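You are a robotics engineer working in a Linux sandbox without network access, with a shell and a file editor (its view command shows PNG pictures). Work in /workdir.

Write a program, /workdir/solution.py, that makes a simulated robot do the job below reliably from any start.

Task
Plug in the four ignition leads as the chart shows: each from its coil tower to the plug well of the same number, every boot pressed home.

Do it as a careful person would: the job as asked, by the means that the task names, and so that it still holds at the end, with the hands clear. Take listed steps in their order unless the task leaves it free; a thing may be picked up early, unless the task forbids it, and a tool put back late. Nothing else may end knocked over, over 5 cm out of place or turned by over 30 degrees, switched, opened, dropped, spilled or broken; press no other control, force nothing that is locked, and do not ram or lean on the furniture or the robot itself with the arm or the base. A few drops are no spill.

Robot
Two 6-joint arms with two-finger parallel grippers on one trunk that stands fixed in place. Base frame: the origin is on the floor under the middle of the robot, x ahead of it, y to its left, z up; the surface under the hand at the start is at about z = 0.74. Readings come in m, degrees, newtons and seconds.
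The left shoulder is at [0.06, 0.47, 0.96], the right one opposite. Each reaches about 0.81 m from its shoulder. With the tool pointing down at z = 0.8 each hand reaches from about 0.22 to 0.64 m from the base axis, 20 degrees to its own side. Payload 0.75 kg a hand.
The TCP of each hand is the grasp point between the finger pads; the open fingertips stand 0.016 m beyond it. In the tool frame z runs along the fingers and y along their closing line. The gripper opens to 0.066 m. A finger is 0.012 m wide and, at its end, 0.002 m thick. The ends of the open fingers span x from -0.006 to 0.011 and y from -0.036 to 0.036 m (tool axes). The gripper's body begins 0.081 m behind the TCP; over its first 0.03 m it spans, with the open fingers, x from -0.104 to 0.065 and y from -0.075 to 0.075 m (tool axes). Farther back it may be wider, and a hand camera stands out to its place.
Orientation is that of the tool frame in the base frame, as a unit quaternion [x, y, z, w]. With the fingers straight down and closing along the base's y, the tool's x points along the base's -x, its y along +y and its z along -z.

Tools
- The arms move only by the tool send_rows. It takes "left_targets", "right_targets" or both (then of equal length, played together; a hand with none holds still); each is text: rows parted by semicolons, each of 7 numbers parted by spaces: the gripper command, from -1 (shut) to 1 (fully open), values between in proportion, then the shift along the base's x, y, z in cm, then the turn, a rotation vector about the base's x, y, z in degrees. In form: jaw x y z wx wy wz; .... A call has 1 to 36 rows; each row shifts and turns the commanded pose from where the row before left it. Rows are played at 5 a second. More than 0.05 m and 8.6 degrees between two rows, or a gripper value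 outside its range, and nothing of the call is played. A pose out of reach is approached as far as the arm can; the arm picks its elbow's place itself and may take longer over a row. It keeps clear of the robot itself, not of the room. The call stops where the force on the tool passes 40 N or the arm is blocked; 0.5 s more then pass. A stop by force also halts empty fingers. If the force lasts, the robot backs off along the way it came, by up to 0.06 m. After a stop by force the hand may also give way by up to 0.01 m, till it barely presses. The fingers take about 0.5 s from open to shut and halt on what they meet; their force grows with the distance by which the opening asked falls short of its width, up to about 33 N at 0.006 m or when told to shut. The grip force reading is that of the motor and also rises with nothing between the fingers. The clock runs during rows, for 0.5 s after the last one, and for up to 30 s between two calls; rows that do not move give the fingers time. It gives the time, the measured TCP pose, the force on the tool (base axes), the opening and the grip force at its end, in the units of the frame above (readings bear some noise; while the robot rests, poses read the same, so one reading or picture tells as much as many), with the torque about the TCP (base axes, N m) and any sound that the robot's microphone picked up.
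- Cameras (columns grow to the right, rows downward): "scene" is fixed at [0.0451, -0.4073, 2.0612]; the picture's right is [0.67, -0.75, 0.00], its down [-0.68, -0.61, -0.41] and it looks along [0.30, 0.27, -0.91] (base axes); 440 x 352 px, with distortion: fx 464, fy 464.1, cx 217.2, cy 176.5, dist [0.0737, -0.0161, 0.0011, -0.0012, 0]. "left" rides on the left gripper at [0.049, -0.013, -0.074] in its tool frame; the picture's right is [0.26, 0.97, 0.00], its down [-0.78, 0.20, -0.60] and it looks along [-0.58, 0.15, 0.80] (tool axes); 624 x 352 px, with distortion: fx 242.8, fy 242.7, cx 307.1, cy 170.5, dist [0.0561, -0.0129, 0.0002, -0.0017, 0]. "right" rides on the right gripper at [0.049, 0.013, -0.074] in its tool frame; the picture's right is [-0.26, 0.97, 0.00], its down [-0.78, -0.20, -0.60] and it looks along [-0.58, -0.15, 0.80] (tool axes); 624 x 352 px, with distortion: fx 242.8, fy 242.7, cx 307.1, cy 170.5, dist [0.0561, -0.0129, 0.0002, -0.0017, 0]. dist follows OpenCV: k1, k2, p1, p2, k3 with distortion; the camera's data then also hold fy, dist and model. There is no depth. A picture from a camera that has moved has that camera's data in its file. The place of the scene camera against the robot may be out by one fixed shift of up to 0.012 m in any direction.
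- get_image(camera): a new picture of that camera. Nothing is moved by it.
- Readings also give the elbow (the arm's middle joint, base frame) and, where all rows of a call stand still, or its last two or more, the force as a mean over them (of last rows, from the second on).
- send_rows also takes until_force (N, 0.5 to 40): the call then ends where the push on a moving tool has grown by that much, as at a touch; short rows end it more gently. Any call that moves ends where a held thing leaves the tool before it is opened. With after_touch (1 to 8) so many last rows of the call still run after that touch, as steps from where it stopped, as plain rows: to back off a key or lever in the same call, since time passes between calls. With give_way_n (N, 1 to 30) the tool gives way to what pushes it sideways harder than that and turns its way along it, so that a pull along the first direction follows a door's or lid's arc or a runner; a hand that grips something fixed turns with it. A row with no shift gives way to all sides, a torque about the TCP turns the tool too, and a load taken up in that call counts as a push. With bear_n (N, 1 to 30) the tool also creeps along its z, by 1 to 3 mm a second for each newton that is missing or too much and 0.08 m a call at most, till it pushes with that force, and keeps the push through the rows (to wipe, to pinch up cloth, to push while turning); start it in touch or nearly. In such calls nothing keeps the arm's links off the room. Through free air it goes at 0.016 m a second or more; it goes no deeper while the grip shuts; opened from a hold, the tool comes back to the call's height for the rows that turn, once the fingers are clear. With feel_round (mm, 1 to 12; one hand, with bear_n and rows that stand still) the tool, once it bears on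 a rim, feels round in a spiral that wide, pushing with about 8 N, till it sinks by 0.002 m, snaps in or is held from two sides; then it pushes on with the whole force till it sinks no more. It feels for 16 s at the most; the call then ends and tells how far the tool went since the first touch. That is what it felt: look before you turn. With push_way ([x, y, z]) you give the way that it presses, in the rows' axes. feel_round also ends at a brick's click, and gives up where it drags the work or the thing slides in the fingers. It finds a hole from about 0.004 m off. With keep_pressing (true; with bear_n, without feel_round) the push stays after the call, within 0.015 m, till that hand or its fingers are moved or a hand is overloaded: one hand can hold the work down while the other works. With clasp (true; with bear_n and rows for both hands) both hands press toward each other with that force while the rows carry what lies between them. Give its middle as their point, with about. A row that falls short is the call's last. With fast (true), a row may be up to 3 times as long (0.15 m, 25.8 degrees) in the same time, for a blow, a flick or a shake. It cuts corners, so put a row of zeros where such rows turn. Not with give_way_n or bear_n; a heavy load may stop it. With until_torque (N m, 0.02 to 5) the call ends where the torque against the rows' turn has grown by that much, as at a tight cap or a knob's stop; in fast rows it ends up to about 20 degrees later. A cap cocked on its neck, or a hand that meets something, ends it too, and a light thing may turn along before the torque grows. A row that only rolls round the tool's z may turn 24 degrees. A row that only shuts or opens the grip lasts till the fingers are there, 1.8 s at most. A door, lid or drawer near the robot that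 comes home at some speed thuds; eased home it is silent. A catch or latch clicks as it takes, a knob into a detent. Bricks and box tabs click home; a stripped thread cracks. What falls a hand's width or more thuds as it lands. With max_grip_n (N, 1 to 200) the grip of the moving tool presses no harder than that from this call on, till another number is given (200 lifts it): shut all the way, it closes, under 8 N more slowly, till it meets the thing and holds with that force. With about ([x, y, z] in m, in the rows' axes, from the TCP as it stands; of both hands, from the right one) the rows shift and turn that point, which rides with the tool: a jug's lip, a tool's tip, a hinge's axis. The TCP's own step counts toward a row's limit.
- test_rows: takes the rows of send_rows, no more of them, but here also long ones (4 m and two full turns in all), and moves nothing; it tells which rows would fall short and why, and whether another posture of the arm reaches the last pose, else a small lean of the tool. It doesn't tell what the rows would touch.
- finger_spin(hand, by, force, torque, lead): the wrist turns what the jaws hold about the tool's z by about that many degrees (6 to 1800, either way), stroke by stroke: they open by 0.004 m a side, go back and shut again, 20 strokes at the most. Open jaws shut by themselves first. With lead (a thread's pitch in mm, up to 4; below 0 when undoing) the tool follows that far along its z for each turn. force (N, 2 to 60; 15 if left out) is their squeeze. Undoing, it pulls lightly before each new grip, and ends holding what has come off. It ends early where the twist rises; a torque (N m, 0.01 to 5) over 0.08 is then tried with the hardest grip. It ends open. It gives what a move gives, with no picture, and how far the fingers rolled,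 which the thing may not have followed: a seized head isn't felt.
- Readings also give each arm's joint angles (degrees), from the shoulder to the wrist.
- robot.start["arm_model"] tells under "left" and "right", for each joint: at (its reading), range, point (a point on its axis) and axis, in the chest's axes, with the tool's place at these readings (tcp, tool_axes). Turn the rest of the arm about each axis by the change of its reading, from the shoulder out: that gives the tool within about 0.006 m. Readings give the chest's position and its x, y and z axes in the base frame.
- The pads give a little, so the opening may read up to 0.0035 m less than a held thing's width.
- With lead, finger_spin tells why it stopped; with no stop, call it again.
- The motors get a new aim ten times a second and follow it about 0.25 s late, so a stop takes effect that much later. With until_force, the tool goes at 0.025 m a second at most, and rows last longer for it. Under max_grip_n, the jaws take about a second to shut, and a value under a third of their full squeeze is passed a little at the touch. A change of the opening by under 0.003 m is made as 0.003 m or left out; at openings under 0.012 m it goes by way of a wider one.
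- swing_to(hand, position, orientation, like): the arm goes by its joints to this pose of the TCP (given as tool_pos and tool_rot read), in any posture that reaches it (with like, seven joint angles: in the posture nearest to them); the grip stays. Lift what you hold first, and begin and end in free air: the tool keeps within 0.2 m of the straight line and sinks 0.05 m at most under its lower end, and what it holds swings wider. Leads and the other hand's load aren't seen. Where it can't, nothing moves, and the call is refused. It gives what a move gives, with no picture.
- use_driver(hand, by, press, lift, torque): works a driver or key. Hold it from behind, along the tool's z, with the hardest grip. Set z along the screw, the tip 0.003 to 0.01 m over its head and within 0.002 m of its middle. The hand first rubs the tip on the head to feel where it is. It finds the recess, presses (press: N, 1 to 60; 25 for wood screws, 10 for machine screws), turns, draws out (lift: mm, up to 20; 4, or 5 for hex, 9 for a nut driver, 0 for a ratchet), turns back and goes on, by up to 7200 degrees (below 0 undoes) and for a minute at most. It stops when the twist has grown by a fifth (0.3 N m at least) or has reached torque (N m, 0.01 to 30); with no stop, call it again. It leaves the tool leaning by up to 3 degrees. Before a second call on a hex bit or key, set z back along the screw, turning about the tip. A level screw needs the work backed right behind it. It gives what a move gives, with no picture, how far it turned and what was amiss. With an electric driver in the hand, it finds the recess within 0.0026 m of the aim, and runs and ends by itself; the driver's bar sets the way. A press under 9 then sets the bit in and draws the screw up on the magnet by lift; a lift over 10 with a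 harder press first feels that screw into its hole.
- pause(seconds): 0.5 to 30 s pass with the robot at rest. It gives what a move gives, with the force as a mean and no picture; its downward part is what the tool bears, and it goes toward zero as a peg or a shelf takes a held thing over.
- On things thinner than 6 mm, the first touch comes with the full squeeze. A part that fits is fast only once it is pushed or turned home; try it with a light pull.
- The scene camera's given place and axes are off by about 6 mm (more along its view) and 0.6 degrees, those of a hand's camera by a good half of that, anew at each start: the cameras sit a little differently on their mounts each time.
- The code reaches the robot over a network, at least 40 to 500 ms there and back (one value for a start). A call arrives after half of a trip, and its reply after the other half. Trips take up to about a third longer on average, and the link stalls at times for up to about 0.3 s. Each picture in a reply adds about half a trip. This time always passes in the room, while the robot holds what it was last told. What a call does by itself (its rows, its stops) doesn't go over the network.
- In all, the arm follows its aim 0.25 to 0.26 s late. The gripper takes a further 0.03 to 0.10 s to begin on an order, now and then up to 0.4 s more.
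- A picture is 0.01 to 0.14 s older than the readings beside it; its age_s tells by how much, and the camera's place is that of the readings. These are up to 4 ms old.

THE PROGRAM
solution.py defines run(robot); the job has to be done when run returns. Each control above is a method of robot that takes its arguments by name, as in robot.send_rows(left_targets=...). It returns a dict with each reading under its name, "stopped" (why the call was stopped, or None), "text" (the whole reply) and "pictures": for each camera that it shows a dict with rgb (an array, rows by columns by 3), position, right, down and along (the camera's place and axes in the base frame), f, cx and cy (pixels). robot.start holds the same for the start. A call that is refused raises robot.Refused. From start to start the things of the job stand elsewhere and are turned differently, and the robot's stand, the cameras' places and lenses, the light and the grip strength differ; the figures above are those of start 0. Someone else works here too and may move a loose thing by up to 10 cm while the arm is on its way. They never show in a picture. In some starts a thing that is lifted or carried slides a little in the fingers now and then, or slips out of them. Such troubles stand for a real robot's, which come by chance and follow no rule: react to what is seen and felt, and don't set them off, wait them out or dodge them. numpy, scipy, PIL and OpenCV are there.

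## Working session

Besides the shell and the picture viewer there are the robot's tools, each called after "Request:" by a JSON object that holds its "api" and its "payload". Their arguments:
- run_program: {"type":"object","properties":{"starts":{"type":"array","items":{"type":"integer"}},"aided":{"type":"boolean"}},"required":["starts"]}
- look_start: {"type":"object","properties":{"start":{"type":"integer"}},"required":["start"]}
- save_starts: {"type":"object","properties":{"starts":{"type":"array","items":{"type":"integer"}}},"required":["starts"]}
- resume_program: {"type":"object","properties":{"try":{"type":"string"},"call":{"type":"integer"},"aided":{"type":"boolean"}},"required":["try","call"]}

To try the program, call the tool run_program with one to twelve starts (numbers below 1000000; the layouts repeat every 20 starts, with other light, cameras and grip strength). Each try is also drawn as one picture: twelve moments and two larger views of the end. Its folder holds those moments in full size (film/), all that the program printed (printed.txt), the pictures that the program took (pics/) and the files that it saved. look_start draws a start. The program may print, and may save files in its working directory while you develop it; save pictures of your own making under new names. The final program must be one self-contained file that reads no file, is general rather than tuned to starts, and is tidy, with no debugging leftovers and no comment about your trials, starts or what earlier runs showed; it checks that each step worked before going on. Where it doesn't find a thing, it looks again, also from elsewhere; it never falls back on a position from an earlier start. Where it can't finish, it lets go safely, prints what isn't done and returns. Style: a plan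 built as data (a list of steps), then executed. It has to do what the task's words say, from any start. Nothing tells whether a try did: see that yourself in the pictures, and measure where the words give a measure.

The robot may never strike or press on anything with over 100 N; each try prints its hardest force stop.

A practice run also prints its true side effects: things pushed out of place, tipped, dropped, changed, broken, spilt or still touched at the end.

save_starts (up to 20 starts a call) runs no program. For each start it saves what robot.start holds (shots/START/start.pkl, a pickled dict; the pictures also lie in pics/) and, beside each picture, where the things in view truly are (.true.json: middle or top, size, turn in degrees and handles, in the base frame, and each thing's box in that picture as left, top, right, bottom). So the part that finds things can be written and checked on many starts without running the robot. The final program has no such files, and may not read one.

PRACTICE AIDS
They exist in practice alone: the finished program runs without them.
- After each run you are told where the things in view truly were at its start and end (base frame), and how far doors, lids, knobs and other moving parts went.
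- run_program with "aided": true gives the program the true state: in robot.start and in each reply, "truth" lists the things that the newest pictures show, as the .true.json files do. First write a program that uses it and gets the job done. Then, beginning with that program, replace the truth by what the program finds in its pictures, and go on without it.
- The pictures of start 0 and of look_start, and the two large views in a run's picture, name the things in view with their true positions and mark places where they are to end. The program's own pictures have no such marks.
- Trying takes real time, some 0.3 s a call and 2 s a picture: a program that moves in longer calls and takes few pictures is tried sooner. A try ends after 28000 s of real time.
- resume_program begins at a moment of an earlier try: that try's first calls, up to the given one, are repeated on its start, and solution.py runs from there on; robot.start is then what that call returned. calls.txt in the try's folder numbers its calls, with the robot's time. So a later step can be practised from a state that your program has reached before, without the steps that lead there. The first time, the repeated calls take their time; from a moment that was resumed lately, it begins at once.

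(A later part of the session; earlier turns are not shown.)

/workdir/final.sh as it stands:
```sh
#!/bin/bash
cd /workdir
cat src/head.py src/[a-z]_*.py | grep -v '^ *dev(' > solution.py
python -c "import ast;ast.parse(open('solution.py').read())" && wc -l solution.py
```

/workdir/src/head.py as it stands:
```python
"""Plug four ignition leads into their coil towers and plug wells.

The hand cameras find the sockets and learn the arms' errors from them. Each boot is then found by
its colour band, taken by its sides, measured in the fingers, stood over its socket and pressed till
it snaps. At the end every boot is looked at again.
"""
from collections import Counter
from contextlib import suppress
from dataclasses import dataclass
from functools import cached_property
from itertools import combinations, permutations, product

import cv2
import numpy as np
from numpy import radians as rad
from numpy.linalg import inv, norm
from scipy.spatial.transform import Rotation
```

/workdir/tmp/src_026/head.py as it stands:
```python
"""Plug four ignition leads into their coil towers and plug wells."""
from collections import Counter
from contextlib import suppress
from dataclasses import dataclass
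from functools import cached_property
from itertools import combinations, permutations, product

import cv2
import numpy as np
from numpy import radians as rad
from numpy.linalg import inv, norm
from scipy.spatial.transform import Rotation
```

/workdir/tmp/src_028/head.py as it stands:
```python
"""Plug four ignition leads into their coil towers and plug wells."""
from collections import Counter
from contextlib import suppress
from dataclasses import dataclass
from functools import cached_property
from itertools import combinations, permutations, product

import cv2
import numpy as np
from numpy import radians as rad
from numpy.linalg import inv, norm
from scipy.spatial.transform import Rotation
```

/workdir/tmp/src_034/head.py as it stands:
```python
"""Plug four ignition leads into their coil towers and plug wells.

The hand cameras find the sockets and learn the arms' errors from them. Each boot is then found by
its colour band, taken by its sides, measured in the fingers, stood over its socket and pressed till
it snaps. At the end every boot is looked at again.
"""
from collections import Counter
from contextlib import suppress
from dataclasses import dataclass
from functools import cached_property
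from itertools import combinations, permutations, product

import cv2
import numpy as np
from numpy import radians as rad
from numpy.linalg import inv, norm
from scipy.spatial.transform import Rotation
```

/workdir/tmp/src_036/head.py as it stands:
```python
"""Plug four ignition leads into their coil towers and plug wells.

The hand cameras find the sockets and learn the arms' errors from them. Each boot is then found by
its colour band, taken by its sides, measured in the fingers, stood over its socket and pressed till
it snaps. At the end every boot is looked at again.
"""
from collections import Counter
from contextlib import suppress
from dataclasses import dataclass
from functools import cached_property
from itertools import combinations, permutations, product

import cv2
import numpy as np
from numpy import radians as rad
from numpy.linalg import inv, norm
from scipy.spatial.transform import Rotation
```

```bash
cd /workdir && cp -r src tmp/src_037 && ./final.sh && (python -m pyflakes solution.py 2>/dev/null || echo "no pyflakes") && grep -n -E "dev\b|open\(|pickle|truth|TODO|print\(" solution.py; awk 'length>130{print FILENAME": "FNR": "length}' solution.py; grep -n "#" solution.py | grep -v -- "-----" | cut -c1-190
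```

```text
1383 solution.py
no pyflakes
1337:                print(f"Trouble: {trouble}.")
1377:        print(f"Giving up: {trouble}.")
1383:        print(f"Not done: {', '.join(missing)} not pressed home.")
84:        self.low[[2, 4]] = rad(12), rad(6)  # elbow and wrist stay bent
141:# The outer edge, the end and the inner edge of a shut finger, and its knuckle, in the tool frame.
166:        self.tool, self.rings = None, []  # set by the survey
267:    sockets: dict  # number: place on the top
268:    shades: list  # (radius, brightness up to that radius) of a socket from above
269:    edges: list  # (radius, kernel of the brightness outwards)
273:# The wells and the towers are numbered as the chart shows them.
303:        self.state = np.r_[np.zeros(36), 0.55, 0.08, 0.8, 0, 0.55, -0.225, 0.804, 0]  # only where the search begins
482:# A boot's frame lies in the middle of its square body, with z towards the end that is plugged in.
513:    nose: np.ndarray  # points on the part that goes into the socket
516:    heading: float  # of the tool that plugs it in, where nothing speaks against it
538:    partner: "Boot" = None  # at the lead's other end
539:    frame: np.ndarray = None  # where it was last seen or left
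540:    entered: bool = False  # it stands in its socket
699:SLACK = rad([0.16, 0.55, 0.38, 0.25, 0.25, 0.25])  # how far an aim may lead a joint that friction holds
700:MARGIN = rad([2, 2, 10, 2, 2, 2])  # how far long moves keep the joints from their limits
701:STIFFNESS = np.array([90.0, 245.0, 290.0, 55.0, 85.0, 15.0])  # of the joints, N m a radian
720:        self.taken_at = None  # the pose at which the held boot was picked up
853:GRIP_POINT = np.array([0.0025, 0, 0.0075])  # where a held boot's middle sits in the tool
854:GRIP_ANGLES = rad([52, 46, 60, 68, 76])  # between the fingers and a held boot, the handiest first
856:SEATED = 0.019  # height of a seated boot's middle over its socket
857:ENTERED = 0.0042  # a tip that is this far down is past the socket's rim
858:GRIPPER = np.vstack(  # points on the open fingers, the body, the two blocks that stand out from it, and the camera
904:TRAVEL_HEIGHT = 0.22  # over the table, clear of plugged boots and their cables
906:HANDY_ORDER = (1, 3, 4, 2)  # no plugged boot stands in the way of a later one
907:LEAD_ROWS = (-0.1, -0.19, -0.28)  # the strip of table before the cover
908:SIGHTS = {  # the close looks that calibrate a hand: fixture, sockets, and the view's distance, heading and lean
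913:FEELING = [0 * UP] * 2 + list(0.0016 * circle(5)) + list(0.003 * circle(8))  # where a tip is tried, round its aim
923:        self.crossed = []  # (y, upper lead, lower lead) for each time that a crossing was seen
924:        self.tried = Counter()  # (boot, hand, angle): how often that grip was chosen
925:        self.checked = set()  # the boots looked at since any boot was last handled
932:    # -- getting about
974:    # -- finding things
1132:    # -- choosing how to hold a boot
1168:    # -- handling a boot
1222:            if norm((hand.pose @ held)[:2, 2]) > rad(2):  # it has turned in the fingers
1255:            hand.play(hand.line(hand.aim, hand.joints + sag))  # a wedged tip may slide in as the push eases
```

```bash
cd /workdir && python - <<'EOF'
import ast,re
src=open('solution.py').read();tree=ast.parse(src)
names=set()
for n in ast.walk(tree):
    if isinstance(n,(ast.FunctionDef,ast.ClassDef)): names.add(n.name)
    if isinstance(n,ast.Name) and isinstance(n.ctx,ast.Store): names.add(n.id)
    if isinstance(n,ast.Attribute) and isinstance(n.ctx,ast.Store): names.add(n.attr)
    if isinstance(n,ast.alias): names.add(n.asname or n.name)
print('used once:',[x for x in names if len(re.findall(r'\b'+re.escape(x)+r'\b',src))<2])
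for f in ast.walk(tree):
    if isinstance(f,ast.FunctionDef):
        st={n.id for n in ast.walk(f) if isinstance(n,ast.Name) and isinstance(n.ctx,ast.Store)}|{a.arg for a in f.args.args}
        ld={n.id for n in ast.walk(f) if isinstance(n,ast.Name) and isinstance(n.ctx,ast.Load)}
        u=st-ld-{'_','self'}
        if u: print(f.name,'unused',u)
EOF
```

```text
used once: ['__str__', 'run']
```

Request:
{"api": "run_program", "payload": {"starts": [604400,711201,822302,933403,144504,255605,366706,477807,588908,699109]}}

```text
start 604400: the program ran to its end; ended at 591 s after 500 calls; force stops 1, the hardest at 40 N; side effects: none; picture: runs/038_start604400/film.png
truly, at the start (base frame, m): red ignition lead middle [0.449, -0.093, 0.744]; red long boot middle [0.447, 0.248, 0.75], turned -91.0 degrees; red short boot middle [0.45, -0.422, 0.75], turned 91.0 degrees; yellow ignition lead middle [0.317, -0.123, 0.744]; yellow long boot middle [0.304, 0.197, 0.75], turned -84.0 degrees; yellow short boot middle [0.33, -0.432, 0.75], turned -134.0 degrees; green ignition lead middle [0.425, -0.096, 0.745]; green long boot middle [0.43, 0.145, 0.75], turned -92.0 degrees; green short boot middle [0.42, -0.325, 0.75], turned -101.0 degrees; blue ignition lead middle [0.349, -0.139, 0.745]; blue long boot middle [0.35, 0.087, 0.75], turned -93.0 degrees; blue short boot middle [0.347, -0.353, 0.75], turned 83.0 degrees
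truly, at the end (base frame, m): red ignition lead middle [0.595, -0.077, 0.956]; red long boot middle [0.565, 0.135, 0.805], turned -10.0 degrees; red short boot middle [0.589, -0.275, 0.821], turned 95.0 degrees; yellow ignition lead middle [0.564, -0.151, 0.951]; yellow long boot middle [0.565, 0.047, 0.805], turned -11.0 degrees; yellow short boot middle [0.541, -0.333, 0.821], turned 135.0 degrees; green ignition lead middle [0.568, -0.159, 0.931]; green long boot middle [0.565, -0.041, 0.805], turned -30.0 degrees; green short boot middle [0.541, -0.275, 0.821], turned -136.0 degrees; blue ignition lead middle [0.578, -0.232, 0.927]; blue long boot middle [0.565, -0.129, 0.805], turned -10.0 degrees; blue short boot middle [0.589, -0.333, 0.821], turned 136.0 degrees

start 711201: the program ran to its end; ended at 597 s after 420 calls; force stops 0; side effects: none; picture: runs/038_start711201/film.png
truly, at the start (base frame, m): red ignition lead middle [0.406, 0.016, 0.744]; red long boot middle [0.413, 0.357, 0.75], turned -93.0 degrees; red short boot middle [0.398, -0.313, 0.75], turned 94.0 degrees; yellow ignition lead middle [0.341, -0.159, 0.744]; yellow long boot middle [0.303, 0.159, 0.75], turned -81.0 degrees; yellow short boot middle [0.383, -0.465, 0.75], turned -94.0 degrees; green ignition lead middle [0.45, -0.108, 0.745]; green long boot middle [0.431, 0.132, 0.75], turned -86.0 degrees; green short boot middle [0.468, -0.337, 0.75], turned -95.0 degrees; blue ignition lead middle [0.34, -0.102, 0.747]; blue long boot middle [0.349, 0.123, 0.75], turned -82.0 degrees; blue short boot middle [0.336, -0.317, 0.75], turned -88.0 degrees
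truly, at the end (base frame, m): red ignition lead middle [0.597, -0.069, 0.959]; red long boot middle [0.565, 0.135, 0.805], turned -10.0 degrees; red short boot middle [0.589, -0.275, 0.821], turned -135.0 degrees; yellow ignition lead middle [0.569, -0.151, 0.951]; yellow long boot middle [0.565, 0.047, 0.805], turned -9.0 degrees; yellow short boot middle [0.541, -0.333, 0.821], turned 135.0 degrees; green ignition lead middle [0.567, -0.159, 0.931]; green long boot middle [0.565, -0.041, 0.805], turned -30.0 degrees; green short boot middle [0.541, -0.275, 0.821], turned -135.0 degrees; blue ignition lead middle [0.576, -0.233, 0.926]; blue long boot middle [0.565, -0.129, 0.805], turned -10.0 degrees; blue short boot middle [0.589, -0.333, 0.821], turned 135.0 degrees

start 822302: the program ran to its end; ended at 512 s after 423 calls; force stops 1, the hardest at 40 N; side effects: none; picture: runs/038_start822302/film.png
truly, at the start (base frame, m): red ignition lead middle [0.41, -0.102, 0.744]; red long boot middle [0.439, 0.238, 0.75], turned -96.0 degrees; red short boot middle [0.382, -0.43, 0.75], turned 82.0 degrees; yellow ignition lead middle [0.314, -0.111, 0.744]; yellow long boot middle [0.306, 0.21, 0.75], turned -85.0 degrees; yellow short boot middle [0.321, -0.421, 0.75], turned -135.0 degrees; green ignition lead middle [0.456, -0.119, 0.745]; green long boot middle [0.466, 0.122, 0.75], turned -93.0 degrees; green short boot middle [0.447, -0.348, 0.75], turned -102.0 degrees; blue ignition lead middle [0.361, -0.082, 0.745]; blue long boot middle [0.367, 0.144, 0.75], turned -95.0 degrees; blue short boot middle [0.356, -0.296, 0.75], turned 82.0 degrees
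truly, at the end (base frame, m): red ignition lead middle [0.592, -0.078, 0.957]; red long boot middle [0.565, 0.135, 0.805], turned -10.0 degrees; red short boot middle [0.589, -0.275, 0.821], turned 130.0 degrees; yellow ignition lead middle [0.565, -0.151, 0.952]; yellow long boot middle [0.565, 0.047, 0.806], turned -10.0 degrees; yellow short boot middle [0.541, -0.333, 0.821], turned 135.0 degrees; green ignition lead middle [0.569, -0.162, 0.929]; green long boot middle [0.565, -0.041, 0.805], turned 5.0 degrees; green short boot middle [0.541, -0.275, 0.821], turned 134.0 degrees; blue ignition lead middle [0.579, -0.232, 0.927]; blue long boot middle [0.565, -0.129, 0.805], turned -10.0 degrees; blue short boot middle [0.589, -0.333, 0.821], turned 135.0 degrees

start 933403: the program ran to its end; ended at 619 s after 447 calls; force stops 1, the hardest at 43 N; side effects: none; picture: runs/038_start933403/film.png
truly, at the start (base frame, m): red ignition lead middle [0.415, 0.048, 0.744]; red long boot middle [0.403, 0.389, 0.75], turned -89.0 degrees; red short boot middle [0.426, -0.281, 0.75], turned 93.0 degrees; yellow ignition lead middle [0.277, -0.088, 0.744]; yellow long boot middle [0.266, 0.233, 0.75], turned -87.0 degrees; yellow short boot middle [0.307, -0.396, 0.75], turned 126.0 degrees; green ignition lead middle [0.38, -0.041, 0.745]; green long boot middle [0.379, 0.2, 0.75], turned -91.0 degrees; green short boot middle [0.381, -0.27, 0.75], turned -100.0 degrees; blue ignition lead middle [0.31, -0.014, 0.745]; blue long boot middle [0.314, 0.212, 0.75], turned -93.0 degrees; blue short boot middle [0.301, -0.228, 0.75], turned 78.0 degrees
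truly, at the end (base frame, m): red ignition lead middle [0.545, 0.024, 0.956]; red long boot middle [0.515, 0.235, 0.805], turned -5.0 degrees; red short boot middle [0.54, -0.175, 0.821], turned 98.0 degrees; yellow ignition lead middle [0.515, -0.05, 0.951]; yellow long boot middle [0.515, 0.147, 0.805], turned -10.0 degrees; yellow short boot middle [0.491, -0.233, 0.821], turned 139.0 degrees; green ignition lead middle [0.517, -0.062, 0.93]; green long boot middle [0.515, 0.059, 0.805], turned -10.0 degrees; green short boot middle [0.491, -0.175, 0.821], turned 144.0 degrees; blue ignition lead middle [0.526, -0.132, 0.927]; blue long boot middle [0.515, -0.029, 0.806], turned -15.0 degrees; blue short boot middle [0.539, -0.233, 0.821], turned 139.0 degrees
Trouble: the short boot 1 (red) is not held as it should be.

start 144504: the program ran to its end; ended at 605 s after 460 calls; force stops 0; side effects: none; picture: runs/038_start144504/film.png
truly, at the start (base frame, m): red ignition lead middle [0.392, -0.124, 0.744]; red long boot middle [0.395, 0.218, 0.75], turned -92.0 degrees; red short boot middle [0.388, -0.453, 0.75], turned 86.0 degrees; yellow ignition lead middle [0.301, -0.069, 0.744]; yellow long boot middle [0.296, 0.252, 0.75], turned -85.0 degrees; yellow short boot middle [0.307, -0.378, 0.75], turned -136.0 degrees; green ignition lead middle [0.449, -0.062, 0.745]; green long boot middle [0.463, 0.179, 0.75], turned -94.0 degrees; green short boot middle [0.435, -0.291, 0.75], turned -103.0 degrees; blue ignition lead middle [0.352, -0.06, 0.745]; blue long boot middle [0.342, 0.166, 0.75], turned -91.0 degrees; blue short boot middle [0.362, -0.274, 0.75], turned 86.0 degrees; lead chart middle [0.754, 0.045, 0.873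], turned -92.0 degrees
truly, at the end (base frame, m): red ignition lead middle [0.592, -0.078, 0.957]; red long boot middle [0.565, 0.135, 0.805], turned -10.0 degrees; red short boot middle [0.589, -0.275, 0.821], turned 130.0 degrees; yellow ignition lead middle [0.567, -0.15, 0.951]; yellow long boot middle [0.565, 0.047, 0.805], turned -10.0 degrees; yellow short boot middle [0.541, -0.333, 0.821], turned 136.0 degrees; green ignition lead middle [0.568, -0.159, 0.931]; green long boot middle [0.565, -0.041, 0.806], turned -33.0 degrees; green short boot middle [0.541, -0.275, 0.821], turned -135.0 degrees; blue ignition lead middle [0.579, -0.231, 0.927]; blue long boot middle [0.565, -0.129, 0.805], turned -10.0 degrees; blue short boot middle [0.59, -0.333, 0.821], turned 135.0 degrees
Trouble: the short boot 2 (yellow) is not where it was.
Trouble: the short boot 2 (yellow) is not where it was.
Trouble: the short boot 2 (yellow) is not where it was.
Trouble: the right arm fell short: out of reach.

start 255605: the program ran to its end; ended at 702 s after 407 calls; force stops 0; side effects: none; picture: runs/038_start255605/film.png
truly, at the start (base frame, m): red ignition lead middle [0.327, 0.076, 0.744]; red long boot middle [0.319, 0.417, 0.75], turned -90.0 degrees; red short boot middle [0.334, -0.253, 0.75], turned 88.0 degrees; yellow ignition lead middle [0.268, 0.08, 0.744]; yellow long boot middle [0.278, 0.401, 0.75], turned -88.0 degrees; yellow short boot middle [0.259, -0.23, 0.75], turned -138.0 degrees; green ignition lead middle [0.394, -0.028, 0.745]; green long boot middle [0.395, 0.212, 0.751], turned -86.0 degrees; green short boot middle [0.396, -0.258, 0.75], turned -69.0 degrees; blue ignition lead middle [0.396,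 0.103, 0.745]; blue long boot middle [0.372, 0.327, 0.75], turned -175.0 degrees; blue short boot middle [0.415, -0.11, 0.75], turned 88.0 degrees
truly, at the end (base frame, m): red ignition lead middle [0.539, 0.073, 0.958]; red long boot middle [0.515, 0.285, 0.805], turned 0.0 degrees; red short boot middle [0.539, -0.125, 0.821], turned 150.0 degrees; yellow ignition lead middle [0.517, 0.001, 0.952]; yellow long boot middle [0.515, 0.197, 0.806], turned -10.0 degrees; yellow short boot middle [0.491, -0.183, 0.821], turned 145.0 degrees; green ignition lead middle [0.518, -0.013, 0.929]; green long boot middle [0.515, 0.109, 0.805], turned -9.0 degrees; green short boot middle [0.491, -0.125, 0.821], turned 129.0 degrees; blue ignition lead middle [0.526, -0.078, 0.927]; blue long boot middle [0.515, 0.021, 0.805], turned -10.0 degrees; blue short boot middle [0.539, -0.183, 0.821], turned -125.0 degrees

start 366706: the program ran to its end; ended at 488 s after 399 calls; force stops 0; side effects: none; picture: runs/038_start366706/film.png
truly, at the start (base frame, m): red ignition lead middle [0.39, 0.105, 0.744]; red long boot middle [0.419, 0.445, 0.75], turned -96.0 degrees; red short boot middle [0.361, -0.223, 0.75], turned 86.0 degrees; yellow ignition lead middle [0.322, 0.144, 0.744]; yellow long boot middle [0.345, 0.464, 0.75], turned -90.0 degrees; yellow short boot middle [0.3, -0.165, 0.75], turned -141.0 degrees; green ignition lead middle [0.426, 0.036, 0.745]; green long boot middle [0.436, 0.277, 0.75], turned -93.0 degrees; green short boot middle [0.416, -0.193, 0.75], turned -103.0 degrees; blue ignition lead middle [0.357, 0.074, 0.745]; blue long boot middle [0.361, 0.3, 0.75], turned -94.0 degrees; blue short boot middle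 [0.352, -0.14, 0.75], turned 82.0 degrees
truly, at the end (base frame, m): red ignition lead middle [0.595, 0.074, 0.957]; red long boot middle [0.565, 0.285, 0.805], turned 1.0 degrees; yellow ignition lead middle [0.58, 0.007, 0.95]; yellow long boot middle [0.565, 0.197, 0.805], turned -4.0 degrees; yellow short boot middle [0.541, -0.183, 0.822], turned -125.0 degrees; green ignition lead middle [0.576, -0.026, 0.918]; green long boot middle [0.565, 0.109, 0.805], turned -9.0 degrees; green short boot middle [0.54, -0.125, 0.822], turned 100.0 degrees; blue ignition lead middle [0.584, -0.081, 0.927]; blue long boot middle [0.565, 0.021, 0.805], turned -9.0 degrees

start 477807: the program ran to its end; ended at 578 s after 464 calls; force stops 0; side effects: none; picture: runs/038_start477807/film.png
truly, at the start (base frame, m): red ignition lead middle [0.416, 0.013, 0.744]; red long boot middle [0.447, 0.353, 0.75], turned -92.0 degrees; red short boot middle [0.39, -0.315, 0.75], turned 83.0 degrees; yellow ignition lead middle [0.309, 0.045, 0.744]; yellow long boot middle [0.306, 0.366, 0.75], turned -85.0 degrees; yellow short boot middle [0.313, -0.264, 0.75], turned -136.0 degrees; green ignition lead middle [0.441, -0.035, 0.745]; green long boot middle [0.451, 0.206, 0.75], turned -90.0 degrees; green short boot middle [0.432, -0.264, 0.75], turned 90.0 degrees; blue ignition lead middle [0.358, 0.035, 0.745]; blue long boot middle [0.349, 0.261, 0.75], turned -91.0 degrees; blue short boot middle [0.366, -0.18, 0.75], turned 86.0 degrees
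truly, at the end (base frame, m): red ignition lead middle [0.593, 0.023, 0.957]; red long boot middle [0.565, 0.235, 0.805], turned -5.0 degrees; red short boot middle [0.589, -0.175, 0.821], turned 141.0 degrees; yellow ignition lead middle [0.568, -0.05, 0.951]; yellow long boot middle [0.565, 0.147, 0.805], turned -9.0 degrees; yellow short boot middle [0.541, -0.233, 0.821], turned 136.0 degrees; green ignition lead middle [0.569, -0.062, 0.93]; green long boot middle [0.565, 0.059, 0.806], turned -9.0 degrees; green short boot middle [0.541, -0.175, 0.821], turned 146.0 degrees; blue ignition lead middle [0.576, -0.129, 0.928]; blue long boot middle [0.565, -0.029, 0.805], turned -30.0 degrees; blue short boot middle [0.589, -0.233, 0.821], turned -134.0 degrees

start 588908: the program ran to its end; ended at 646 s after 407 calls; force stops 0; side effects: none; picture: runs/038_start588908/film.png
truly, at the start (base frame, m): red ignition lead middle [0.429, 0.039, 0.744]; red long boot middle [0.463, 0.379, 0.75], turned -97.0 degrees; red short boot middle [0.395, -0.288, 0.75], turned 85.0 degrees; yellow ignition lead middle [0.311, -0.016, 0.744]; yellow long boot middle [0.305, 0.305, 0.75], turned -85.0 degrees; yellow short boot middle [0.317, -0.325, 0.75], turned -136.0 degrees; green ignition lead middle [0.454, 0.034, 0.745]; green long boot middle [0.471, 0.274, 0.75], turned -95.0 degrees; green short boot middle [0.439, -0.195, 0.75], turned -104.0 degrees; blue ignition lead middle [0.348, -0.022, 0.745]; blue long boot middle [0.351, 0.204, 0.75], turned -94.0 degrees; blue short boot middle [0.345, -0.236, 0.75], turned 82.0 degrees
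truly, at the end (base frame, m): red ignition lead middle [0.59, 0.025, 0.958]; red long boot middle [0.565, 0.235, 0.806], turned -1.0 degrees; red short boot middle [0.589, -0.175, 0.821], turned 140.0 degrees; yellow ignition lead middle [0.562, -0.051, 0.952]; yellow long boot middle [0.565, 0.147, 0.805], turned -10.0 degrees; yellow short boot middle [0.541, -0.233, 0.821], turned 140.0 degrees; green ignition lead middle [0.568, -0.058, 0.931]; green long boot middle [0.565, 0.059, 0.805], turned -11.0 degrees; green short boot middle [0.541, -0.175, 0.821], turned -125.0 degrees; blue ignition lead middle [0.578, -0.132, 0.927]; blue long boot middle [0.565, -0.029, 0.805], turned -25.0 degrees; blue short boot middle [0.589, -0.233, 0.821], turned 135.0 degrees

start 699109: the program ran to its end; ended at 649 s after 441 calls; force stops 1, the hardest at 46 N; side effects: none; picture: runs/038_start699109/film.png
truly, at the start (base frame, m): red ignition lead middle [0.413, -0.008, 0.744]; red long boot middle [0.412, 0.333, 0.75], turned -91.0 degrees; red short boot middle [0.415, -0.338, 0.75], turned 91.0 degrees; yellow ignition lead middle [0.273, -0.091, 0.744]; yellow long boot middle [0.269, 0.23, 0.75], turned -85.0 degrees; green ignition lead middle [0.377, 0.1, 0.745]; green long boot middle [0.371, 0.341, 0.75], turned -89.0 degrees; green short boot middle [0.383, -0.129, 0.75], turned -99.0 degrees; blue ignition lead middle [0.316, 0.033, 0.745]; blue long boot middle [0.309, 0.258, 0.75], turned -91.0 degrees; blue short boot middle [0.322, -0.182, 0.75], turned 86.0 degrees; lead chart middle [0.776, -0.006, 0.873], turned -92.0 degrees
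truly, at the end (base frame, m): red ignition lead middle [0.548, 0.022, 0.955]; red long boot middle [0.515, 0.235, 0.805], turned -9.0 degrees; red short boot middle [0.539, -0.175, 0.821], turned 94.0 degrees; yellow ignition lead middle [0.514, -0.051, 0.952]; yellow long boot middle [0.515, 0.147, 0.805], turned -9.0 degrees; yellow short boot middle [0.491, -0.233, 0.821], turned 136.0 degrees; green ignition lead middle [0.518, -0.057, 0.931]; green long boot middle [0.515, 0.059, 0.805], turned -9.0 degrees; green short boot middle [0.491, -0.175, 0.821], turned -126.0 degrees; blue ignition lead middle [0.528, -0.131, 0.927]; blue long boot middle [0.515, -0.029, 0.805], turned -19.0 degrees; blue short boot middle [0.539, -0.233, 0.821], turned 140.0 degrees
Trouble: the short boot 2 (yellow) is not held as it should be.
```

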